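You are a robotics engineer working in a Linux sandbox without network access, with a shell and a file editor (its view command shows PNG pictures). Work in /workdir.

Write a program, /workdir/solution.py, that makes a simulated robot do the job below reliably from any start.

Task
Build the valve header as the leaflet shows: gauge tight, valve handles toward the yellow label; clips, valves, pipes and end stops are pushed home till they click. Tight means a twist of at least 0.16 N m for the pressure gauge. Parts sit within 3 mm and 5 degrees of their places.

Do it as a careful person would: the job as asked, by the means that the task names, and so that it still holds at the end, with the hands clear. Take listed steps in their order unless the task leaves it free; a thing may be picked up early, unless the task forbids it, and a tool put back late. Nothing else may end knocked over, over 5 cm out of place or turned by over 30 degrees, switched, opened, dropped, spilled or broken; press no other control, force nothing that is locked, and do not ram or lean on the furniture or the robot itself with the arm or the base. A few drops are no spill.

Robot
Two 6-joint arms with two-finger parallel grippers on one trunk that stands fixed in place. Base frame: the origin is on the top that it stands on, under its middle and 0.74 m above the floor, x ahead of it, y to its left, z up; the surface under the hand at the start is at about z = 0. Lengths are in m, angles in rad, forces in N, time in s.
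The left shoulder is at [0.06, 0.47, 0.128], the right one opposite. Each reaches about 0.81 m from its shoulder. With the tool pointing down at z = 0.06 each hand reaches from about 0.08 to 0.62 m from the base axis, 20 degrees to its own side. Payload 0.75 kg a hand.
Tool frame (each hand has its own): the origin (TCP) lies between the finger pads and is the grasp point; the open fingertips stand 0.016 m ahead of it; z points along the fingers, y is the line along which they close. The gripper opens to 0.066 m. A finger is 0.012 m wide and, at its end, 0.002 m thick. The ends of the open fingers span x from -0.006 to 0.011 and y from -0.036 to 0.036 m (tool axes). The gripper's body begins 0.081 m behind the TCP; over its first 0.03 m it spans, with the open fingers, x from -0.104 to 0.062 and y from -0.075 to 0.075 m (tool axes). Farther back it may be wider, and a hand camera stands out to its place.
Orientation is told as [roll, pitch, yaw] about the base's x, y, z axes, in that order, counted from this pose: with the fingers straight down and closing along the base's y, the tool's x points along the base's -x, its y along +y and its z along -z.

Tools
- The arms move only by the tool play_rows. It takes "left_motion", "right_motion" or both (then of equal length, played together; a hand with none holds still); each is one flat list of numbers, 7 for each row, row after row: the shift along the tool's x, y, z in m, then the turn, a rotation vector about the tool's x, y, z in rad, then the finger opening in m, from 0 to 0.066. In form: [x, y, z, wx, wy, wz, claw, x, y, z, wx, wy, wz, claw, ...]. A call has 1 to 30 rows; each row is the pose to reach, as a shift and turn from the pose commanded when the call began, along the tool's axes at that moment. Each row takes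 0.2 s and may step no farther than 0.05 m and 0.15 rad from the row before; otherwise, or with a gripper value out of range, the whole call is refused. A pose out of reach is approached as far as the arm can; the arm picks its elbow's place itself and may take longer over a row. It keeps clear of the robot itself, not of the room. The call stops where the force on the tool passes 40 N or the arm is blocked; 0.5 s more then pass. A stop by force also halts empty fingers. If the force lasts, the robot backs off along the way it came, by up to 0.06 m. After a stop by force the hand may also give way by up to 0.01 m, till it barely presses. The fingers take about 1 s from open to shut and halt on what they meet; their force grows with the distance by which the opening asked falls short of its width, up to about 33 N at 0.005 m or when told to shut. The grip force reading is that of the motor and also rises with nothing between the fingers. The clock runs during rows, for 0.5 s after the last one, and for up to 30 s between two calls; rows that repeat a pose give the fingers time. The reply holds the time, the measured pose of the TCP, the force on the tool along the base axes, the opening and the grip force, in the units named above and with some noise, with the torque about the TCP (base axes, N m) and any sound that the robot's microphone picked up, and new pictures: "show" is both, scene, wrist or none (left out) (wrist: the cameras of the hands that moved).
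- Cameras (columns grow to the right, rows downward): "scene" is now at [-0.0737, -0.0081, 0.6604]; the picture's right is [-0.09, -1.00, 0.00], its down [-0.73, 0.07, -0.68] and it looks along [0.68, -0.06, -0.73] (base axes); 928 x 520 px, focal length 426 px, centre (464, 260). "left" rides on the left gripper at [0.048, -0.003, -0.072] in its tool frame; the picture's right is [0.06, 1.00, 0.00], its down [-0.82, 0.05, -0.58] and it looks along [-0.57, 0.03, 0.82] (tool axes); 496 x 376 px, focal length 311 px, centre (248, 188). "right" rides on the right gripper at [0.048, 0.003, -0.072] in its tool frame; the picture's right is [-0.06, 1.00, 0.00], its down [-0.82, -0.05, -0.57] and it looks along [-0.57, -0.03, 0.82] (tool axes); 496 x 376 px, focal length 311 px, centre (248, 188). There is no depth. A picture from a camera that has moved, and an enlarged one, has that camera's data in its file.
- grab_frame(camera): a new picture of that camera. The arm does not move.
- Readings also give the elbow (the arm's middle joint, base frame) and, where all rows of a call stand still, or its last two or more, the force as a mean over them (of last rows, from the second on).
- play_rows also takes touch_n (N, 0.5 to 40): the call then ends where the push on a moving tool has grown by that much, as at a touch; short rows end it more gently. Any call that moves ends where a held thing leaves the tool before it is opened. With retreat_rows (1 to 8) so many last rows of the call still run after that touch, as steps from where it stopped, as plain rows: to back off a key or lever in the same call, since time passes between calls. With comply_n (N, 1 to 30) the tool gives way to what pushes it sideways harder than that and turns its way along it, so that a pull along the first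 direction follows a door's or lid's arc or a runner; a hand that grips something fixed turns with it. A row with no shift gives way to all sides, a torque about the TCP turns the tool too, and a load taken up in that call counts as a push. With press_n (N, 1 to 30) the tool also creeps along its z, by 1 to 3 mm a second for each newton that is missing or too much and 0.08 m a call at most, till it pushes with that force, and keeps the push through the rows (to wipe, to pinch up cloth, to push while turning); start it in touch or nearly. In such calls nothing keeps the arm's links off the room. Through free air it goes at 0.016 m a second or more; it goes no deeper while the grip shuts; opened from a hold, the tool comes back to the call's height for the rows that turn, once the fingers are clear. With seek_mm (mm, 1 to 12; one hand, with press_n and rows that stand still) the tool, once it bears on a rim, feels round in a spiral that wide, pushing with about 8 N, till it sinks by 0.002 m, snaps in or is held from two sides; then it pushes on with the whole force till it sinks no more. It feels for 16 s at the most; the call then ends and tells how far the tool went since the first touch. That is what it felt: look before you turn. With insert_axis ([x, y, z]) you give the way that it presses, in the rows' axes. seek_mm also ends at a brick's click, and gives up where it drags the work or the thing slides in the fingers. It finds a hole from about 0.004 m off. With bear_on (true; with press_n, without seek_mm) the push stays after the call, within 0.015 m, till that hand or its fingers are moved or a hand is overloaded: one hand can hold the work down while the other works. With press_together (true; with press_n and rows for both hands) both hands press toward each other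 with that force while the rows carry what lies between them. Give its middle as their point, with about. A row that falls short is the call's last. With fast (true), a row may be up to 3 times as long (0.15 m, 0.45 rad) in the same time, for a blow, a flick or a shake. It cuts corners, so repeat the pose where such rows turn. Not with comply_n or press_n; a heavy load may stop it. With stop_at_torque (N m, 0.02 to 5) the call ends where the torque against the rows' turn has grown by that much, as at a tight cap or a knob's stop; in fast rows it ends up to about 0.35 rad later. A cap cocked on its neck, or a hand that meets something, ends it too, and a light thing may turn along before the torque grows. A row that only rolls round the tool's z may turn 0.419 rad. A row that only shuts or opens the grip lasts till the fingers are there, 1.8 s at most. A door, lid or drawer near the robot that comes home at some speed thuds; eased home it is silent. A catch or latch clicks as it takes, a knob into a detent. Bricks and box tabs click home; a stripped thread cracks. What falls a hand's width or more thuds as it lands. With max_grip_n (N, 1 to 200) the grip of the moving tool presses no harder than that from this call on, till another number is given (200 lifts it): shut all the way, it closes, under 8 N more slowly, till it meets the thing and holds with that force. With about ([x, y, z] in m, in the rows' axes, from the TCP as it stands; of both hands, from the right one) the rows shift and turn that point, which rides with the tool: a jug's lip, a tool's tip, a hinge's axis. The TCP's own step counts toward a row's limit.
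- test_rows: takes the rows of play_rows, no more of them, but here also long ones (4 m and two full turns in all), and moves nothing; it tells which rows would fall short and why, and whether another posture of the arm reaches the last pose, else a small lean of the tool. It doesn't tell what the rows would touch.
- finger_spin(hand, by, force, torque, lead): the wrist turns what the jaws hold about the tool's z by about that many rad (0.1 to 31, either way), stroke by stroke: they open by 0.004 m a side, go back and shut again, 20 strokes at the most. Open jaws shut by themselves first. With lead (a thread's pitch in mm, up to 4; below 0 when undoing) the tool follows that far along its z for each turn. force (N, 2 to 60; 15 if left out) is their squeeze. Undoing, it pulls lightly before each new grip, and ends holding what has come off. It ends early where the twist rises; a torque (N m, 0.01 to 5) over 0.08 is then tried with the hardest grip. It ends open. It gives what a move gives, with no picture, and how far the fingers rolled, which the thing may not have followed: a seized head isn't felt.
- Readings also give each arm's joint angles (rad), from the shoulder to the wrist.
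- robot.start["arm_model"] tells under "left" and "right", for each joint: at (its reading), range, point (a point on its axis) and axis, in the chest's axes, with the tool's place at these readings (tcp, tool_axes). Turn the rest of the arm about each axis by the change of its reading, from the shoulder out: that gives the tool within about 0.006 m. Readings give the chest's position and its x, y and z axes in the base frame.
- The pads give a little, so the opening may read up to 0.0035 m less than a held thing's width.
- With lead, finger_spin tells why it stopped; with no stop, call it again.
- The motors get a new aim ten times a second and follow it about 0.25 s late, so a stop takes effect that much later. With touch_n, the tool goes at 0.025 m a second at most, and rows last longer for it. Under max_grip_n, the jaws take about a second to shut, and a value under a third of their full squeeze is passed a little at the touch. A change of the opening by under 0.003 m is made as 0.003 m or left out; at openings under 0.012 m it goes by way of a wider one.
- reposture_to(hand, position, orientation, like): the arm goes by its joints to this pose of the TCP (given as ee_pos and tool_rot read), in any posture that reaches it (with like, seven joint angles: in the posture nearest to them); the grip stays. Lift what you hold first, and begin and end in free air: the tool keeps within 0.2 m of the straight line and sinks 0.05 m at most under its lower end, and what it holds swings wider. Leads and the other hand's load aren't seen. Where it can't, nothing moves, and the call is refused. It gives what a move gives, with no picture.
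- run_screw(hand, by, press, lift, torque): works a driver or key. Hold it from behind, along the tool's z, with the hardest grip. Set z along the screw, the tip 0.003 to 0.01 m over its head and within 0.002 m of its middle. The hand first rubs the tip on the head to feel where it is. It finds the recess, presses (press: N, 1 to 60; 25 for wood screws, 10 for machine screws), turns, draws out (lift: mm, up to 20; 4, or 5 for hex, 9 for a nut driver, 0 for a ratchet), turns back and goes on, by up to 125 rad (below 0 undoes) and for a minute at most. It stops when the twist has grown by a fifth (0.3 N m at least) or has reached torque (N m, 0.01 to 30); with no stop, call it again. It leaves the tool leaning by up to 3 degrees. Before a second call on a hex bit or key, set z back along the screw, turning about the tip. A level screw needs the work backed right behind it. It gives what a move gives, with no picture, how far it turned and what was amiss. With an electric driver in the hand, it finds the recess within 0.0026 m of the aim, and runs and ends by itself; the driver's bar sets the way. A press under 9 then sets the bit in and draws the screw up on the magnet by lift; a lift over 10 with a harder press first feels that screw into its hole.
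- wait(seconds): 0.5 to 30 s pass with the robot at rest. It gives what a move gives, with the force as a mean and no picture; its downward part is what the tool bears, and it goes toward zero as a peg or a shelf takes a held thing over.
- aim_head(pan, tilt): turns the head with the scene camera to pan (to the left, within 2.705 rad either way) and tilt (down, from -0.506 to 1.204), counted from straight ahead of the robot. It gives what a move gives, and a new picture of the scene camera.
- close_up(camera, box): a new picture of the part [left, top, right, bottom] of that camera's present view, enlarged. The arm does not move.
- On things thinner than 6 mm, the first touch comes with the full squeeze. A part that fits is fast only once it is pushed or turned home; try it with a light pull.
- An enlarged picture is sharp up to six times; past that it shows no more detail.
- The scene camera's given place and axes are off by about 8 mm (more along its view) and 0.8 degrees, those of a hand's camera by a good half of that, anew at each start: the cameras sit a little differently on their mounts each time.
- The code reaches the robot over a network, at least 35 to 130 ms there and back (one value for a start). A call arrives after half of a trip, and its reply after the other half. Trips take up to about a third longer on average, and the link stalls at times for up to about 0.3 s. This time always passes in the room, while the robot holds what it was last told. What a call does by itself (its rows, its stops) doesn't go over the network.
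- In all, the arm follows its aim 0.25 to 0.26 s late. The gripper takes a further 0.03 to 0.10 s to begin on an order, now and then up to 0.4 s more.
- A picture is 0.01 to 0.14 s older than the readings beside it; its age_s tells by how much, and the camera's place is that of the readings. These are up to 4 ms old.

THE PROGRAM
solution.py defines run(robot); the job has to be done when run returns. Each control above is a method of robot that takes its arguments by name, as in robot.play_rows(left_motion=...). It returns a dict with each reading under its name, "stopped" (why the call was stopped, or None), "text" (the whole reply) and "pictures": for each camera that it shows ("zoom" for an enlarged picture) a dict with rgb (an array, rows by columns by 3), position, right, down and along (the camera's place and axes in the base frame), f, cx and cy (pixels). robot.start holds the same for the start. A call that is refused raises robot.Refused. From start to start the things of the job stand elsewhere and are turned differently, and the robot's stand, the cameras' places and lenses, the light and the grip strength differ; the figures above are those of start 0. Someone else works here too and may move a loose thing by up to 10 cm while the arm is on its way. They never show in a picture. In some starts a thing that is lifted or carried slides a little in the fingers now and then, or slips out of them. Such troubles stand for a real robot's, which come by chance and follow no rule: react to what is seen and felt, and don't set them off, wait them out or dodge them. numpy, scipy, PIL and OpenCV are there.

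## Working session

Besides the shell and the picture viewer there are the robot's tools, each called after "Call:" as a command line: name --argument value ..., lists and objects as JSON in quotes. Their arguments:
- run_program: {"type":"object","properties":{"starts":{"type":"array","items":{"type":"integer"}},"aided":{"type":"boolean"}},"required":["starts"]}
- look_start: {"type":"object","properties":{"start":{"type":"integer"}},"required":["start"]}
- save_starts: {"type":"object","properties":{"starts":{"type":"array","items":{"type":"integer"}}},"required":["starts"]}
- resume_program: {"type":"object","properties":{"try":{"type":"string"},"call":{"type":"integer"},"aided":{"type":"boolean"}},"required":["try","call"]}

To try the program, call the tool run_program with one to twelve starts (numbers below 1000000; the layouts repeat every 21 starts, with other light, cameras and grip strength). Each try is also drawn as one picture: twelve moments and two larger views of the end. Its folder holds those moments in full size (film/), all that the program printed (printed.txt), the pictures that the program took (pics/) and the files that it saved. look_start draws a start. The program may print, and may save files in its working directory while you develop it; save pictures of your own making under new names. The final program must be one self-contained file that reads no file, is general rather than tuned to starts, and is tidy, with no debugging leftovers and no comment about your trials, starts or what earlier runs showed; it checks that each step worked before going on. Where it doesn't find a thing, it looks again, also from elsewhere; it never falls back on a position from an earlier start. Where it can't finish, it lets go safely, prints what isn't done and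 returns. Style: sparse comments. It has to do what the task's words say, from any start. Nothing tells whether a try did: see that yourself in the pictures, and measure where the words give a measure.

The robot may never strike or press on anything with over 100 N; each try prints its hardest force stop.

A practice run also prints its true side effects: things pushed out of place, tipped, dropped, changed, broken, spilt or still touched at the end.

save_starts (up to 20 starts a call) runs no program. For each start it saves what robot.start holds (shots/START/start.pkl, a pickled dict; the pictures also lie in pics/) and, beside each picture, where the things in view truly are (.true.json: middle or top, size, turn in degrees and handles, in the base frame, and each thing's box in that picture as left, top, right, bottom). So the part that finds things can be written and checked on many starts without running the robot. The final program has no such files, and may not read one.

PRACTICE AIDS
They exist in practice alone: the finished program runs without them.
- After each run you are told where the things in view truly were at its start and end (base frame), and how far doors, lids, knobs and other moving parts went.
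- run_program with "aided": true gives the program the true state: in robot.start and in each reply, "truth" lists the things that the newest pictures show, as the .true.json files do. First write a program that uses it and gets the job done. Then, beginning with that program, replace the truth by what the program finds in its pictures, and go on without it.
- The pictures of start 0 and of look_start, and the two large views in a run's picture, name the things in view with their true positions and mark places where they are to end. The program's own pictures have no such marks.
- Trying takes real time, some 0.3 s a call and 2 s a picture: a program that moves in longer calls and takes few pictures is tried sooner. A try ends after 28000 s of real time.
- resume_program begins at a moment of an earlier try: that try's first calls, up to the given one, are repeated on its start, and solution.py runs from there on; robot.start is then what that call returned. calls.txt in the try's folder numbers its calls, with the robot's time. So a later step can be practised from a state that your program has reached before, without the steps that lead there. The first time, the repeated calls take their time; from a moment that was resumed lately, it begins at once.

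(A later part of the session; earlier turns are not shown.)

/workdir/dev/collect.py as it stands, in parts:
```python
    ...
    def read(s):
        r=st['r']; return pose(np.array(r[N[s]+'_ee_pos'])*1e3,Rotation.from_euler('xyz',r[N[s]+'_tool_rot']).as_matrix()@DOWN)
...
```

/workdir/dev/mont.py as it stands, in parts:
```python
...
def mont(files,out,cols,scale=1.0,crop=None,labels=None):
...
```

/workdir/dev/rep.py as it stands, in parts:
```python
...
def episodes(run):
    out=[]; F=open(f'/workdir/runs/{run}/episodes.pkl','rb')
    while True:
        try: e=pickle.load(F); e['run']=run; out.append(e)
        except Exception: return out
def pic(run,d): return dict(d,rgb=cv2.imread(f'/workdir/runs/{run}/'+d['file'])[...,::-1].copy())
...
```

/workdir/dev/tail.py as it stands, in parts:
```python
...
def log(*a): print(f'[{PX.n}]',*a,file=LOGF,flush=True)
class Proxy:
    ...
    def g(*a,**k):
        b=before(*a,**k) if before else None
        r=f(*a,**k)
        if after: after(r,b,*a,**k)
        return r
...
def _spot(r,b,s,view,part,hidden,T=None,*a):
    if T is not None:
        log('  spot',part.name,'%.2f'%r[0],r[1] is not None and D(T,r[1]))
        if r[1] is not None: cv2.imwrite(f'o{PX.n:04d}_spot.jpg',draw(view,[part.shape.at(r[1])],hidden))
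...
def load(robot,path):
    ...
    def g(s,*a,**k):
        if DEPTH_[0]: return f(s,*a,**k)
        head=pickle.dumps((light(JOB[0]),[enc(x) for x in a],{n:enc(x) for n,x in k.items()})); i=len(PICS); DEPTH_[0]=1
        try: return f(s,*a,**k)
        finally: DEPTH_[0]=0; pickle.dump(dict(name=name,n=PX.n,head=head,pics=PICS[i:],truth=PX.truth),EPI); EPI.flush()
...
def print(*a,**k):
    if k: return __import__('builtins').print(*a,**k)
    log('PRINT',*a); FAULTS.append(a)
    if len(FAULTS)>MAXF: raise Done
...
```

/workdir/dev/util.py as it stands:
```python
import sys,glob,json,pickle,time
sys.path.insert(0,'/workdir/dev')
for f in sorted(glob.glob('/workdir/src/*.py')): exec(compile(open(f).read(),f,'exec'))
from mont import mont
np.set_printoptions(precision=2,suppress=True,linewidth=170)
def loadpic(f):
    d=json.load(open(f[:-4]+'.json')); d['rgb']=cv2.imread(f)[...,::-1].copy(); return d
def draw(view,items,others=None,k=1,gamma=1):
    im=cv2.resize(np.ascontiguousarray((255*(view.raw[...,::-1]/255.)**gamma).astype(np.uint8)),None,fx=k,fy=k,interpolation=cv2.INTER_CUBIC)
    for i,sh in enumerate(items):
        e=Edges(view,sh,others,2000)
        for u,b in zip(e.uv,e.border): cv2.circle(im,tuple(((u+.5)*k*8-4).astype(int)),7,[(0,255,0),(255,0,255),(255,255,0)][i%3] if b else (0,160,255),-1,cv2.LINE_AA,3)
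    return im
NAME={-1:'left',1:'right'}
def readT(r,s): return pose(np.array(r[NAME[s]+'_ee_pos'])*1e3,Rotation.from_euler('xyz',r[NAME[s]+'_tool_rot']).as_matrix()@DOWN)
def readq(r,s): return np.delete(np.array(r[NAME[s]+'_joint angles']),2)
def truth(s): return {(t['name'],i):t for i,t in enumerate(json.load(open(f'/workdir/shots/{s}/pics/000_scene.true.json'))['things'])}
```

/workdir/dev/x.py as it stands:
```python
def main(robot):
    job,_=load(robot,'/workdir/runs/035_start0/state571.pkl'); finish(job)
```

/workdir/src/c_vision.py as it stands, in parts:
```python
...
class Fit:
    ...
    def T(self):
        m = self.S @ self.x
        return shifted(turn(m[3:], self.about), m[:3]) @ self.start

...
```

View /workdir/view/a.png

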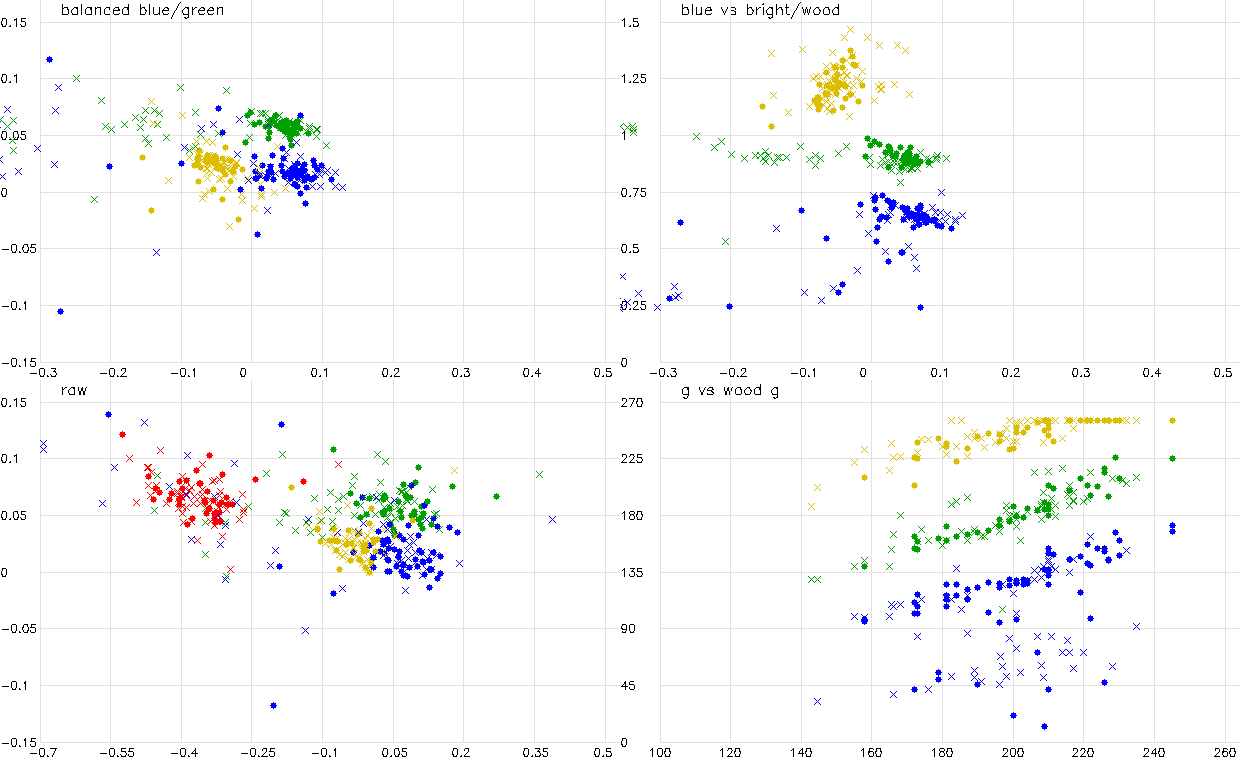

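```bash
cd /workdir; cat > /tmp/c2.py <<'E'
exec(open('/workdir/dev/rep.py').read())
for run in ('037_start49','037_start60','037_start52','037_start47','037_start44','037_start51','037_start46'):
    E=episodes(run); out={}
    for e in E:
        L,a,k=pickle.loads(e['head'])
        cam_='scene' if e['name'] in('survey','inspect','seated','find_bench') else a[0][1] if a and a[0][0]=='Hand' else None
        if cam_ is None: continue
        for d in e['pics'][:1]:
            c=pic(run,d)['rgb'][::3,::3].reshape(-1,3)+1e-3; g,b=c[:,1]/c[:,0],c[:,2]/c[:,0]
            w=(c[:,0]>100)&(b>.5)&(b<.86)&(g<1.03)&(g/b>1.15)&(g/b<1.45)
            if w.mean()>.1: out.setdefault(cam_,[]).append([np.percentile(c[w,1],70),np.median(g[w])*100,np.median(b[w])*100])
    print(run,{k:(len(v),np.percentile(v,[0,50,100],axis=0).T.round().astype(int).tolist()) for k,v in out.items()}, [np.round(h['gain'],2) for h in L['hands']],L['eyes']['gain'].round(2))
E
python3 /tmp/c2.py
```

```text
037_start49 {'scene': (29, [[220, 230, 232], [88, 90, 95], [64, 66, 80]]), 'left': (53, [[156, 190, 216], [87, 87, 96], [62, 64, 78]]), 'right': (44, [[155, 188, 212], [89, 90, 96], [66, 68, 78]])} [array([1.  , 1.  , 1.05]), array([1.03, 1.  , 1.02])] [1.   1.01 1.08]
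037_start60 {'scene': (27, [[226, 237, 241], [90, 92, 94], [65, 67, 78]]), 'right': (52, [[140, 169, 193], [82, 84, 91], [58, 60, 76]]), 'left': (45, [[172, 193, 227], [83, 84, 93], [60, 61, 79]])} [array([1.  , 1.04, 1.09]), array([1.  , 1.04, 1.1 ])] [1.   1.02 1.1 ]
037_start52 {'scene': (3, [[202, 208, 208], [87, 88, 88], [69, 70, 71]]), 'left': (5, [[186, 220, 224], [86, 87, 90], [67, 69, 73]])} [array([1.  , 1.02, 1.01]), array([1.02, 1.01, 1.  ])] [1.01 1.02 1.  ]
037_start47 {'left': (3, [[202, 210, 213], [97, 97, 97], [78, 79, 79]]), 'scene': (1, [[219, 219, 219], [93, 93, 93], [76, 76, 76]])} [array([1.15, 1.05, 1.  ]), array([1.05, 1.02, 1.  ])] [1.11 1.05 1.  ]
037_start44 {'scene': (15, [[212, 223, 224], [88, 89, 89], [69, 70, 71]]), 'right': (6, [[198, 209, 221], [93, 94, 94], [76, 78, 78]])} [array([1.01, 1.01, 1.  ]), array([1.13, 1.06, 1.  ])] [1.03 1.02 1.  ]
037_start51 {'left': (15, [[146, 174, 188], [90, 91, 92], [67, 71, 72]]), 'scene': (8, [[178, 181, 183], [91, 91, 91], [71, 71, 71]]), 'right': (10, [[162, 187, 192], [90, 91, 91], [71, 72, 73]])} [array([1.05, 1.01, 1.  ]), array([1.02, 1.  , 1.01])] [1.05 1.01 1.  ]
037_start46 {'left': (5, [[187, 197, 210], [88, 88, 88], [70, 71, 71]]), 'scene': (14, [[226, 226, 226], [89, 89, 89], [71, 71, 71]])} [array([1.04, 1.04, 1.  ]), array([1.  , 1.01, 1.01])] [1.03 1.03 1.  ]
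```

```bash
cd /workdir; cat > /tmp/c3.py <<'E'
exec(open('/workdir/dev/rep.py').read())
ims=[];lab=[]
for st in range(21):
    for t in json.load(open(f'shots/{st}/pics/000_scene.true.json'))['things']:
        if 'gauge' in t['name'] and 'box' in t:
            l,tp,r,b=t['box']; cx,cy=(l+r)//2,(tp+b)//2; im=cv2.imread(f'shots/{st}/pics/000_scene.png')[cy-20:cy+20,cx-22:cx+22]
            ims.append(cv2.resize(im,(176,160),interpolation=cv2.INTER_CUBIC)); lab.append(f"{st} {t['tilt']}")
for run in ('037_start49','037_start60','035_start0','035_start1','035_start19'):
    for l in open(f'runs/{run}/log.txt'):
        if 'spot gauge' in l:
            n=int(l[1:l.index(']')]); f=f'runs/{run}/o{n:04d}_spot.jpg'; g=f'runs/{run}/p{n:04d}_zoom.png'
            ims.append(cv2.resize(cv2.imread(g if os.path.exists(g) else f),(176,160))); lab.append(f'{run[-2:]} {n}')
mont(ims[:45],'view/a.png',9,1.,labels=lab)
E
python3 /tmp/c3.py && echo ok
```

```text
ok
```

View /workdir/view/a.png

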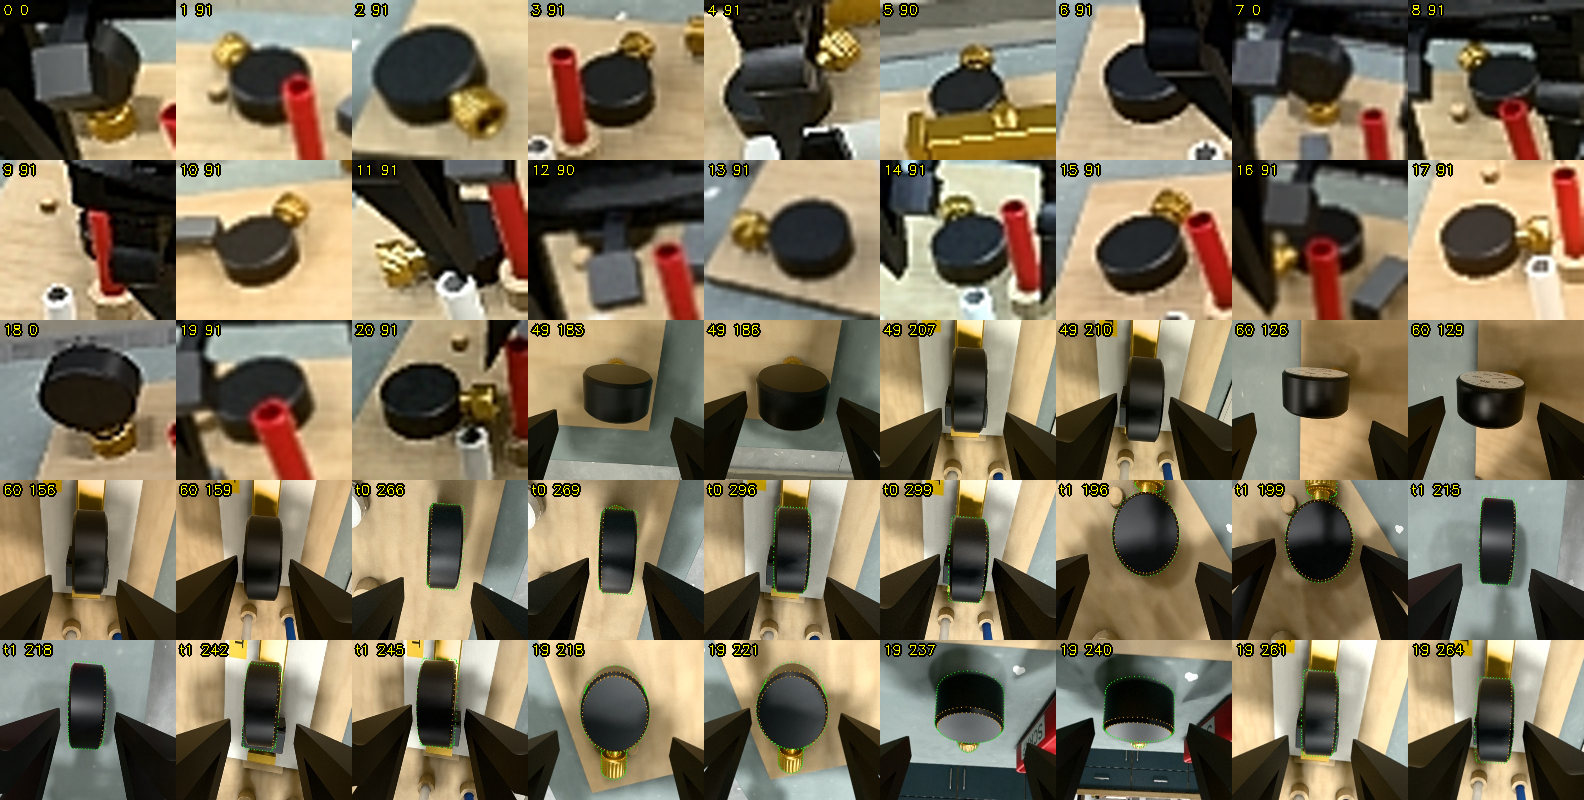

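```bash
cd /workdir && wc -l src/*.py dev/*.py && cat mk.sh && cat src/a_geom.py src/b_parts.py
```

```text
   229 src/a_geom.py
   127 src/b_parts.py
   253 src/c_vision.py
   120 src/d_arm.py
   147 src/e_bench.py
   263 src/f_hand.py
   332 src/g_plan.py
   208 src/h_eyes.py
   378 src/i_job.py
    47 dev/base0.py
    27 dev/bias.py
    64 dev/collect.py
    22 dev/full.py
    35 dev/geo.py
    52 dev/geo2.py
    43 dev/geo3.py
    17 dev/geo4.py
    38 dev/geo5.py
    63 dev/layout.py
    20 dev/mont.py
    12 dev/plot.py
    42 dev/rep.py
     3 dev/sub.py
    16 dev/t.py
    20 dev/t2.py
    38 dev/t3.py
   143 dev/tail.py
    17 dev/util.py
     2 dev/x.py
  2778 total
#!/bin/bash
cd /workdir; cat src/*.py "$@" > solution.py
"""Builds the valve header. Lengths are in mm, poses are 4 x 4 matrices."""
import itertools

import cv2
import numpy as np
from scipy.spatial.transform import Rotation

PI = np.pi
DEG = PI / 180
X, Y, Z = np.eye(3)
RNG = np.random.default_rng(0)


# ---------------------------------------------------------------- geometry

def unit(v):
    return v / (np.linalg.norm(v, axis=-1, keepdims=True) + 1e-12)


def norm(v):
    return float(np.linalg.norm(v))


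def rot(w):
    a = norm(w)
    if a < 1e-12:
        return np.eye(3)
    x, y, z = np.asarray(w) / a
    k = np.array([[0, -z, y], [z, 0, -x], [-y, x, 0]])
    return np.eye(3) + np.sin(a) * k + (1 - np.cos(a)) * k @ k


def rotvec(R):
    return Rotation.from_matrix(R[:3, :3]).as_rotvec()


def pose(p=(0, 0, 0), R=None):
    T = np.eye(4)
    T[:3, 3] = p
    if R is not None:
        T[:3, :3] = R
    return T


def turn(w, about=(0, 0, 0)):
    R = rot(w)
    return pose(about - R @ about, R)


def inv(T):
    return pose(-T[:3, :3].T @ T[:3, 3], T[:3, :3].T)


def apply(T, P):
    return np.asarray(P, float) @ T[:3, :3].T + T[:3, 3]


def shifted(T, v):
    return pose(T[:3, 3] + v, T[:3, :3])


def gap(A, B):
    """Shift and turn, in base axes, that lead from A to B."""
    return B[:3, 3] - A[:3, 3], rotvec(B[:3, :3] @ A[:3, :3].T)


def nudged(T, v, w):
    return pose(T[:3, 3] + v, rot(w) @ T[:3, :3])


def blend(A, B, s):
    v, w = gap(A, B)
    return nudged(A, s * v, s * w)


def angle(a, b):
    return float(np.arccos(np.clip(unit(a) @ unit(b), -1, 1)))


def swing(a, b):
    """The least turn that takes direction a to direction b."""
    return unit(np.cross(a, b)) * angle(a, b)


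def frame(z, x):
    z = unit(np.asarray(z, float))
    y = unit(np.cross(z, x))
    return np.c_[np.cross(y, z), y, z]


def heading(a):
    return np.array([np.cos(a), np.sin(a), 0])


# ---------------------------------------------------------------- solids

RED, BLUE, WHITE, BRASS, COPPER, BLACK, GREY, WOOD, PLAIN = range(9)
BOX, ROD, RING = range(3)


def box(x, y, z, stuff):
    lim = np.array([a if np.ndim(a) else (-a, a) for a in (x, y, z)], float)
    lim.sort(axis=1)
    return BOX, np.eye(3), lim.mean(1), np.diff(lim)[:, 0] / 2, stuff


def slab(a, b, across, wide, thick, stuff):
    """A box from a to b that reaches by wide toward across; thick is its span along the third axis."""
    a, b = np.array(a, float), np.array(b, float)
    R = frame(b - a, across)
    _, _, c, half, _ = box((0, wide), thick, (0, norm(b - a)), stuff)
    return BOX, R, a + R @ c, half, stuff


def rod(r, z0, z1, stuff, at=(0, 0, 0), axis=Z, kind=ROD):
    R = frame(axis, Y if abs(axis[1]) < .9 else X)
    return kind, R, at + axis * (z0 + z1) / 2, np.array([r, r, abs(z1 - z0) / 2]), stuff


def ring(r, z, stuff, **place):
    """A circle that shows in pictures but has no body."""
    return rod(r, z, z, stuff, kind=RING, **place)


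class Shape:
    """A set of boxes and cylinders."""

    def __init__(self, solids=(), arrays=None):
        self.arrays = arrays or [np.array(a) for a in zip(*solids)]
        self.kind, self.R, self.c, self.half, self.stuff = self.arrays
        self.marks = None

    def at(self, T):
        out = Shape(arrays=[self.kind, T[:3, :3] @ self.R, apply(T, self.c), self.half, self.stuff])
        out.marks = self.creases()
        return out

    def only(self, keep):
        return Shape(arrays=[a[keep] for a in self.arrays])

    def __add__(self, other):
        if other is None:
            return self
        return Shape(arrays=[np.concatenate(p) for p in zip(self.arrays, other.arrays)])

    def local(self, P):
        return (P[None] - self.c[:, None]) @ self.R

    def distance(self, P):
        """Signed distance of each point from each solid."""
        L = self.local(P)
        q = np.abs(L) - self.half[:, None]
        k = self.kind != BOX
        q[k, :, 0] = np.hypot(L[k, :, 0], L[k, :, 1]) - self.half[k, :1]
        q[k, :, 1] = -1e3
        d = np.sqrt((np.maximum(q, 0) ** 2).sum(-1)) + np.minimum(q.max(-1), 0)
        d[self.kind == RING] = 1e3
        return d

    def cast(self, eye, P, shrink=0.):
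        """First solid on each ray from eye through P, and where (1 is at P)."""
        o = self.local(eye[None]).astype(np.float32)
        d = ((P - eye) @ self.R + 1e-9).astype(np.float32)
        h = np.maximum(self.half - shrink, 1e-3)[:, None].astype(np.float32)
        a, b = (-h - o) / d, (h - o) / d
        lo, hi = np.minimum(a, b), np.maximum(a, b)
        t0 = np.maximum(np.maximum(lo[..., 0], lo[..., 1]), lo[..., 2])
        t1 = np.minimum(np.minimum(hi[..., 0], hi[..., 1]), hi[..., 2])
        k = self.kind == ROD
        o, d = o[k], d[k]
        A = d[..., 0] ** 2 + d[..., 1] ** 2
        mid = -(o[..., 0] * d[..., 0] + o[..., 1] * d[..., 1]) / A
        room = h[k, :, 0] ** 2 - (o[..., 0] * d[..., 1] - o[..., 1] * d[..., 0]) ** 2 / A
        span = np.where(room > 0, np.sqrt(np.abs(room) / A), -1)
        t0[k], t1[k] = np.maximum(t0[k], mid - span), np.minimum(t1[k], mid + span)
        t0[(t0 > t1) | (t0 < 0) | (self.kind == RING)[:, None]] = np.inf
        first = t0.argmin(0)
        return first, t0[first, np.arange(len(P))]

    def creases(self):
        """Points on the box edges and cylinder rims: solid, place in it, direction."""
        if self.marks is None:
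            out = [(np.zeros(0, int), np.zeros((0, 3)), np.zeros((0, 3)))]
            for k, (kind, h) in enumerate(zip(self.kind, self.half)):
                if kind == BOX:
                    for axis, s, t in itertools.product(range(3), (-1, 1), (-1, 1)):
                        u = np.roll([[v, s, t] for v in spread(h[axis])], axis, 1)
                        out.append((np.full(len(u), k), u, np.tile(np.eye(3)[axis], (len(u), 1))))
                    continue
                a = np.linspace(0, 2 * PI, int(np.clip(h[0] * 3, 16, 56)), endpoint=False)
                for s in (-1, 1)[:1 + (kind == ROD)]:
                    out.append((np.full(len(a), k), np.c_[np.cos(a), np.sin(a), 0 * a + s],
                                np.c_[-np.sin(a), np.cos(a), 0 * a]))
            self.marks = [np.concatenate(a) for a in zip(*out)]
        return self.marks

    def outline(self, eye):
        """The creases and the cylinders' flanks as seen from eye."""
        out = [self.creases()]
        for k in np.flatnonzero(self.kind == ROD):
            o = (eye - self.c[k]) @ self.R[k]
            ratio = self.half[k, 0] / (np.hypot(o[0], o[1]) + 1e-9)
            if ratio < 1:
                v = spread(self.half[k, 2])
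                for a in np.arctan2(o[1], o[0]) + np.arccos(ratio) * np.array([-1, 1]):
                    out.append((np.full(len(v), k), heading(a) + np.outer(v, Z), np.tile(Z, (len(v), 1))))
        return [np.concatenate(a) for a in zip(*out)]

    def near(self, p, reach):
        return self.only(self.distance(np.asarray(p, float)[None])[:, 0] < reach)

    def hulls(self):
        a = (np.arange(12) + .5) * PI / 6
        u = np.array([np.c_[np.cos(a), np.sin(a), 0 * a + s] for s in (-1, 1)]).reshape(1, -1, 3)
        u = np.where(self.kind[:, None, None] == BOX, np.sign(u), u)
        return self.c[:, None] + (u * self.half[:, None]) @ self.R.transpose(0, 2, 1)

    def points(self, k, u):
        return self.c[k] + np.einsum('nij,nj->ni', self.R[k], u * self.half[k])


def spread(half):
    n = int(np.clip(half if half < 16 else 12 + half / 4, 1, 50))
    return (np.arange(n) * 2 + 1) / n - 1


def join(shapes):
    shapes = [s for s in shapes if s is not None]
    return Shape(arrays=[np.concatenate(a) for a in zip(*(s.arrays for s in shapes))]) if shapes else None


# ---------------------------------------------------------------- the parts

BOARD_TOP = 14.
BOARD_X, BOARD_Y = (-105., 225.), 350.
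COLOURS = {'blue': BLUE, 'white': WHITE, 'red': RED}
HOLDER_X = {'blue': -55., 'white': 20., 'red': 95.}
SPIGOT_Y = {'blue': 32., 'white': -23., 'red': -78.}
STUD_Y, SADDLE_Y = 86.3, 125.3


def board_shape():
    s = [box(BOARD_X, BOARD_Y, (-BOARD_TOP, 0), WOOD), rod(5, 0, 8, WOOD, np.array([175., 310, 0]))]
    for a in (-1, 1):
        s += [box((56 * a, 68 * a), 30, (0, 8.5), WOOD), box(30, (171 * a, 183 * a), (0, 8.5), WOOD)]
    for x in HOLDER_X.values():
        s += [rod(7, 0, 11, WOOD, np.array([x, -235, 0])), rod(15, 0, 17, WOOD, np.array([x, 235, 0]))]
    return Shape(s)


def mount_shape():
    s = [box(55, 170, (0, 16), WHITE), box((31, 51), 65, (15, 16.1), BRASS)]
    for y in (-SADDLE_Y, SADDLE_Y):
        span = (y - 12.3, y + 12.3)
        s.append(box(22.6, span, (16, 28), BLACK))
        for a in (-1, 1):
            s += [box((13.5 * a, 19.9 * a), span, (28, 53.5), BLACK), box((15.5 * a, 19.4 * a), span, (52.5, 55.5), BLACK)]
            s += [box((19.9 * a, 22.6 * a), (y + 10.6 * b, y + 12.3 * b), (28, 50.5), BLACK) for b in (-1, 1)]
    return Shape(s)


def header_shape():
    s = [box(12.7, 140, 12.7, BRASS), rod(11.7, -168, -150, BRASS, axis=Y), rod(6.9, 12.7, 24.5, BRASS, STUD_Y * Y)]
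    for a in (-1, 1):
        s += [box(16, (140 * a, 149 * a), 14.8, BRASS), box(14.8, (140 * a, 149 * a), 16, BRASS),
              box(14.8, (145 * a, 150 * a), 14.8, BRASS)]
    for y in SPIGOT_Y.values():
        s += [rod(10.3, 12.7, 16, BRASS, y * Y), rod(7.9, 16, 32, COPPER, y * Y), rod(6.9, 31, 33, COPPER, y * Y)]
    return Shape(s)


def clip_shape():
    return Shape([box(22.5, 9.8, (13, 18.8), GREY)] + [box((20.1 * a, 22.5 * a), 9.8, (0, 13), GREY) for a in (-1, 1)])


def gauge_shape():
    return Shape([rod(10.7, 0, 15.5, BRASS), rod(5.4, 15.5, 21, BRASS), rod(25, -8.5, 12, BLACK, 45 * Z, X),
                  rod(23, -10.5, -8, BLACK, 45 * Z, X), rod(23, 11, 12.2, PLAIN, 45 * Z, X)])


def valve_shape(c):
    return Shape([rod(12, .7, 16.8, c), rod(11.3, 0, 1, c), rod(11.3, 16.8, 43.8, BRASS), rod(12, 43.8, 61.3, c),
                  rod(11.3, 61, 62, c), rod(4.8, 10, 19, BRASS, 30 * Z, X), box((18.3, 25), 5.1, (12.6, 47.2), c),
                  ring(7.8, 0, c), ring(7.8, 62, c)])


def pipe_shape(c):
    return Shape([rod(8, 0, 85, c), ring(5.7, 0, c), ring(5.7, 85, c)])


def stop_shape(c):
    return Shape([rod(12, .5, 3.5, c), rod(12, 3.5, 7.8, PLAIN), rod(12, 7.8, 16, c), rod(12, 16, 19.8, c),
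                  rod(10, 19.8, 22, c), ring(8, .5, c)])


def leaflet_shape():
    return Shape([slab([95, 0, 8], [-55, 0, 265], X, -3, (-210, 210), WHITE), box((-97, 90), 210, (0, 4), PLAIN)])


def tray_shape():
    walls = [box(*spans, (0, 26), RED) for a in (-1, 1) for spans in (((56 * a, 60 * a), 60), (60, (56 * a, 60 * a)))]
    return Shape([box(60, 60, (0, 3), RED)] + walls)


BOARD, MOUNT, LEAFLET, TRAY = board_shape(), mount_shape(), leaflet_shape(), tray_shape()
FLIP = turn(PI * Z)
UPEND = {'valve': turn(PI * X, 31 * Z), 'pipe': turn(PI * X, 42.5 * Z)}


class Part:
    """A loose thing: its shape, the ways it can lie (ups), and the turns that leave it looking the same (twins)."""

    def __init__(self, name, shape, middle, ups, twins=(), colour=None):
        self.name, self.shape, self.middle, self.colour = name, shape, np.array(middle, float), colour
        self.kind = name.split()[-1]
        self.weight = {'header': 5.3, 'gauge': .7, 'valve': .4}.get(self.kind, .1)
        self.round = self.kind in ('pipe', 'stop')
        self.twins = np.array([np.eye(4)] + list(twins))
        self.stuffs = [s for s in np.unique(shape.stuff) if s < WOOD]
        P = np.concatenate([shape.points(*shape.outline(d * 1e4)[:2]) for d in (X, Y, X + Y, X - Y)])
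        tips = (P @ np.r_[np.eye(3), -np.eye(3)].T).argmax(0)
        self.skin = P[np.r_[np.unique(np.round(P / 3.5), axis=0, return_index=True)[1], tips]]
        self.radius = np.linalg.norm(self.skin - self.middle, axis=1).max()
        self.rests = []
        for up in ups:
            R = frame(up, Z if abs(up[2]) < .9 else X).T
            self.rests.append(pose(np.r_[-(R @ self.middle)[:2], -(P @ R[2]).min()], R))
        self.T, self.home, self.lead = None, False, 0.

    def centre(self, T=None):
        return apply(self.T if T is None else T, self.middle)

    def lying(self, step, both_ends=False):
        """Its poses on a level top, with the middle over the origin."""
        out = []
        upended = [rest @ UPEND[self.kind] for rest in self.rests if both_ends and self.kind == 'valve']
        for rest in self.rests + upended:
            whole = step if self.round and abs(rest[2, 2]) > .9 else 180 if self.kind == 'clip' and rest[2, 2] else 360
            out += [turn(a * DEG * Z) @ rest for a in np.arange(0, whole, step)]
        return out


def make_parts():
    spins = [turn(a * DEG * Z) for a in range(15, 360, 15)]
    upended = [UPEND['pipe'] @ A for A in [np.eye(4)] + spins]
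    parts = [Part('header', header_shape(), (0, -3, 0), (Z, X, -X))]
    for colour, c in COLOURS.items():
        parts.append(Part(colour + ' pipe', pipe_shape(c), 42.5 * Z, (Z, X), spins + upended, colour))
    for colour, c in COLOURS.items():
        parts.append(Part(colour + ' valve', valve_shape(c), (2, 0, 31), ((-.28, .96, 0), Z), (), colour))
    parts.append(Part('gauge', gauge_shape(), 38 * Z, (Z, X, -X)))
    for which in ('first', 'second'):
        parts.append(Part(which + ' clip', clip_shape(), 12 * Z, (Z, -Z, Y, X), [FLIP]))
    for colour, c in COLOURS.items():
        parts.append(Part(colour + ' stop', stop_shape(c), 11 * Z, (Z, -Z, X), spins, colour))
    return parts
```

```bash
cd /workdir && cat src/c_vision.py
```

```text
# ---------------------------------------------------------------- pictures

def ramp(v, lo, hi):
    return np.clip((v - lo) / (hi - lo), 0, 1)


def stuff_maps(rgb):
    """How much each pixel looks like each material, from 0 to 1."""
    rgb = cv2.GaussianBlur(rgb, (0, 0), .8)
    h, s, v = cv2.split(cv2.cvtColor(rgb, cv2.COLOR_RGB2HSV))
    r, g, b = cv2.split(rgb + .005)
    h = np.where(h > 300, h - 360, h)
    lit = ramp(v * s, .03, .09)
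    return {
        RED: ramp(s, .45, .62) * ramp(h, 16, 9) * ramp(h, -40, -25) * lit,
        BLUE: ramp(s, .35, .52) * ramp(h, 195, 205) * ramp(h, 260, 245) * lit,
        WHITE: ramp(s, .25, .14) * ramp(v, .38, .65) * ramp(r / g, .92, .98),
        BRASS: np.maximum(ramp(s, .54, .7) * ramp(h, 27, 33) * lit, ramp(v, .88, .95) * ramp(h, 43, 47) * ramp(s, .25, .36)) * ramp(h, 68, 58),
        COPPER: ramp(s, .54, .7) * ramp(h, 8, 14) * ramp(h, 33, 27) * lit,
        BLACK: ramp(v, .38, .22) * ramp(v * s, .16, .09),
        GREY: ramp(v * s, .16, .09) * np.maximum(ramp(b / g - .025 * ramp(v, .45, .7), .99, 1.025) * ramp(v, .85, .72), ramp(v, .45, .3)),
    }


def sample(image, uv):
    uv = uv.astype(np.float32)
    return cv2.remap(image, uv[..., 0], uv[..., 1], cv2.INTER_LINEAR, borderMode=cv2.BORDER_REPLICATE)


def white_balance(rgb):
    """Gains that give the board's plywood its usual tint."""
    c = rgb[::3, ::3].reshape(-1, 3) + 1e-3
    g, b = c[:, 1] / c[:, 0], c[:, 2] / c[:, 0]
    wood = (c[:, 0] > 100) & (c[:, 0] < 250) & (b > .5) & (b < .86) & (g < 1.03) & (g / b > 1.15) & (g / b < 1.45)
    if wood.mean() < .02:
        return np.ones(3)
    gain = np.array([1, .88 / np.median(g[wood]), .68 / np.median(b[wood])])
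    return gain / gain.min()


class View:
    """A picture with its camera; T is the camera's pose in the frame that is fitted in."""

    def __init__(self, picture, gain=1.):
        self.raw = picture['rgb']
        self.rgb = np.minimum(self.raw * (gain / 255.), 1).astype(np.float32)
        self.f = picture['f']
        self.centre = np.array([picture['cx'], picture['cy']]) - .5
        self.size = np.array(self.rgb.shape[1::-1])
        self.told = pose(np.array(picture['position']) * 1e3, frame(picture['along'], picture['right']))
        self.T = self.told
        self.stuff = stuff_maps(self.rgb)
        self.smooth = cv2.GaussianBlur(np.sqrt(self.rgb + .02), (0, 0), .9)
        gx, gy = (cv2.Sobel(self.smooth, -1, a, 1 - a, scale=1 / 8) for a in (1, 0))
        xx, yy, xy = ((a * b).sum(-1) for a, b in ((gx, gx), (gy, gy), (gx, gy)))
        self.lines = np.dstack([xx - yy, 2 * xy]) / (xx + yy + 4e-4)[..., None]
        self.fields = {}

    @property
    def eye(self):
        return self.T[:3, 3]

    def project(self, P):
        L = (P - self.eye) @ self.T[:3, :3]
        return self.centre + self.f * L[..., :2] / np.maximum(L[..., 2:], 1)

    def depth(self, P):
        return (P - self.eye) @ self.T[:3, 2]

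    def rays(self, uv):
        d = (np.asarray(uv, float) - self.centre) / self.f
        return d @ self.T[:3, :2].T + self.T[:3, 2]

    def on_level(self, uv, z):
        d = self.rays(uv)
        return self.eye + d * (z - self.eye[2]) / d[..., 2:]

    def inside(self, uv, margin=3):
        return ((uv > margin) & (uv < self.size - 1 - margin)).all(-1)

    def paint(self, shape, scale):
        """The pixels that a shape covers, in the picture shrunk by scale."""
        mask = np.zeros(np.round(self.size[::-1] / scale).astype(int), np.uint8)
        for P in shape.hulls():
            if self.depth(P).min() > 5:
                uv = np.clip((self.project(P) + .5) / scale - .5, -1e4, 1e4)
                cv2.fillConvexPoly(mask, cv2.convexHull(np.round(uv * 4).astype(np.int32)), 1, shift=2)
        return mask

    def field(self, stuff, blur, uv):
        """Slope of a material's map, or doubled edge direction, about 1 on a clean edge."""
        k = 1 if blur < 3 else 2 if blur < 6 else 4
        if (stuff, blur) not in self.fields:
            m = self.lines if stuff is None else self.stuff[stuff]
            m = cv2.GaussianBlur(cv2.resize(m, None, fx=1 / k, fy=1 / k, interpolation=cv2.INTER_AREA), (0, 0), blur / k)
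            if stuff is not None:
                m = np.dstack([cv2.Sobel(m, -1, a, 1 - a) for a in (1, 0)])
            self.fields[stuff, blur] = m * np.float32(.5 + blur / 2 if stuff is None else (blur + .3) * 2.5 / 8 / k)
        return sample(self.fields[stuff, blur], (uv + .5) / k - .5)


class Edges:
    """The visible edge points of a shape in a view, with the material on either side."""

    def __init__(self, view, shape, others=None, most=500):
        self.view = view
        k, u, d = shape.outline(view.eye)
        P = shape.points(k, u)
        keep = np.flatnonzero(view.inside(view.project(P)) & (view.depth(P) > 15))
        keep = keep[shape.cast(view.eye, P[keep], .08)[1] > 1 - .4 / view.depth(P[keep])]
        if len(keep) > 1.5 * most:
            keep = keep[np.linspace(0, len(keep) - 1, int(1.5 * most)).astype(int)]
        k, u, d, P = k[keep], u[keep], d[keep], P[keep]
        uv, z = view.project(P), view.depth(P)
        t = view.project(P + .1 * np.einsum('nij,nj->ni', shape.R[k], d)) - uv
        n = unit(np.c_[-t[:, 1], t[:, 0]])
        good = np.linalg.norm(t, axis=1) * z / view.f > .02
        whole = shape + others
        sides = []
        for s in (-1, 1):
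            first, far = whole.cast(view.eye, view.eye + view.rays(uv + 2 * s * n) * z[:, None])
            sides.append(np.where(np.isfinite(far), whole.stuff[first], -1))
            good &= ~((first >= len(shape.kind)) & (far < 1 - 6 / z))
        self.k, self.u, self.P, self.uv, self.z, self.n = (a[good] for a in (k, u, P, uv, z, n))
        self.behind, self.ahead = sides[0][good], sides[1][good]
        self.border = self.behind != self.ahead
        self.count = len(self.P)

    def slope(self, about):
        """Pixel shift of each point for a shift and a turn of the shape about a point."""
        R = self.view.T[:3, :3]
        xy = (self.uv - self.view.centre) / self.view.f
        J = (R.T[None, :2] - xy[..., None] * R[:, 2]) * (self.view.f / self.z)[:, None, None]
        return np.concatenate([J, np.cross((self.P - about)[:, None], J)], -1)

    def support(self, uv, blur, pick=slice(None)):
        """How well the picture shows these edges at the places uv (points by tries by 2)."""
        n, behind, ahead = self.n[pick], self.behind[pick], self.ahead[pick]
        n = n.astype(np.float32)[:, None]
        e = self.view.field(None, blur, uv)
        plain = e[..., 0] * (n[..., 0] ** 2 - n[..., 1] ** 2) + e[..., 1] * 2 * n[..., 0] * n[..., 1]
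        out = .4 * np.clip(plain, -.3, 1)
        signed, count = np.zeros_like(out), np.zeros((len(out), 1), np.float32)
        for stuff in self.view.stuff:
            sign = (ahead == stuff).astype(np.float32) - (behind == stuff)
            i = np.flatnonzero(sign)
            if len(i):
                g = self.view.field(stuff, blur, uv[i])
                signed[i] += sign[i, None] * (g[..., 0] * n[i, :, 0] + g[..., 1] * n[i, :, 1])
                count[i] += 1
        return out + .6 * np.clip(signed / np.sqrt(np.maximum(count, 1)), -.5, 1)

    def measure(self, reach):
        """Offset along the normal to the likeliest edge near each point, and its weight."""
        steps = np.arange(-np.ceil(reach) - 1, np.ceil(reach) + 1.1, .5)
        uv = self.uv[:, None] + steps[:, None] * self.n[:, None]
        colour = sample(self.view.smooth, uv)
        g = np.linalg.norm(colour[:, 2:] - colour[:, :-2], axis=-1)
        fit = np.maximum(self.support(uv[:, 2:-2], 1.5), 0)
        mid = g[:, 1:-1]
        merit = fit * mid / (mid + .02) * ((mid >= g[:, 2:]) & (mid >= g[:, :-2]))
        i = (merit * np.exp(-(steps[2:-2] / reach) ** 2)).argmax(1)
        j = np.arange(self.count)
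        a, b, c = g[j, i], g[j, i + 1], g[j, i + 2]
        return steps[i + 2] + .25 * np.clip((c - a) / (2 * b - a - c + 1e-9), -1, 1), merit[j, i]


def leeway(shift, spin, axes=np.eye(3)):
    """Six columns that span the likely shifts (mm) and turns (degrees) along the given axes."""
    S = np.zeros((6, 6))
    S[:3, :3] = axes[:3, :3] * shift
    S[3:, 3:] = axes[:3, :3] * spin * DEG
    return S


def moved_cov(cov, by):
    """A covariance of shift and turn, told for a point that lies by so much from the present one."""
    A = np.eye(6)
    A[:3, 3:] = np.cross(np.eye(3), by).T
    return A @ cov @ A.T


class Fit:
    """Pose of a shape from its edges in one or more views, starting from a guess T and a leeway."""

    def __init__(self, views, shape, T, S, others=None, about=(0, 0, 0), search=True, tries=500):
        self.views, self.shape, self.others, self.S = views, shape, others, S
        self.start, self.about = T, apply(T, about)
        self.x = np.zeros(6)
        self.score, self.count, self.matched, self.cov = 0., 0, 0., S @ S.T
        if search:
            self.search(tries)
        self.refine((5, 3, 2, 1.5) if search else (7, 4, 2.5, 1.5))

    @property
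    def T(self):
        m = self.S @ self.x
        return shifted(turn(m[3:], self.about), m[:3]) @ self.start

    def edges(self, most=500):
        shape = self.shape.at(self.T)
        found = [Edges(v, shape, self.others, most) for v in self.views]
        pivot = self.about + (self.S @ self.x)[:3]
        return [(e, e.slope(pivot) @ self.S) for e in found if e.count]

    def search(self, tries):
        swarm, shrink = None, 1.
        for blur in (12, 6, 6, 3, 3, 1.5):
            seen = self.edges(130)
            if not seen:
                return
            J = np.concatenate([j for _, j in seen])
            size = np.sqrt((J ** 2).sum(1).mean(0)) + 1e-6
            if swarm is None:
                if blur > 3 and size.max() < 1.2 * blur:
                    continue
                swarm = RNG.normal(size=(3 * tries, 6))
            else:
                jitter = RNG.normal(size=(tries, 6)) * np.minimum(.7 * blur / size, shrink)
                jitter[:len(swarm)] = 0
                swarm = np.resize(swarm, (tries, 6)) + jitter
            shrink *= .7
            score = 0
            for e, j in seen:
                uv = e.uv[:, None] + (j @ (swarm - self.x).T).transpose(0, 2, 1)
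                score = score + e.support(uv, blur).sum(0)
            score = score / len(J) - .004 * (swarm ** 2).sum(1)
            swarm = swarm[np.argsort(-score)[:tries // 12]]
            self.x = swarm[0].copy()

    def refine(self, reaches):
        for reach in reaches:
            seen = self.edges()
            if not seen:
                self.score, self.count, self.matched = 0., 0, 0.
                return
            J = np.concatenate([np.einsum('ni,nij->nj', e.n, j) for e, j in seen])
            off, merit = (np.concatenate(a) for a in zip(*(e.measure(reach) for e, _ in seen)))
            step = np.zeros(6)
            for _ in range(5):
                miss = off - J @ step
                w = merit / (1 + (miss / (reach / 2.5)) ** 2) ** 2 * min(1, 150 / len(J))
                H = J.T @ (w[:, None] * J) + np.eye(6)
                step = np.linalg.solve(H, J.T @ (w * off) - self.x)
            self.x = self.x + step
        hit = merit * np.exp(-(miss / 1.5) ** 2)
        border = np.concatenate([e.border for e, _ in seen])
        self.count = int(border.sum())
        self.score = float(hit.sum() / (self.count + .4 * (len(J) - self.count) + 10))
        self.matched = float(((hit > .12) & border).sum() / (self.count + 5))
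        self.cov = self.S @ np.linalg.inv(H) @ self.S.T
```

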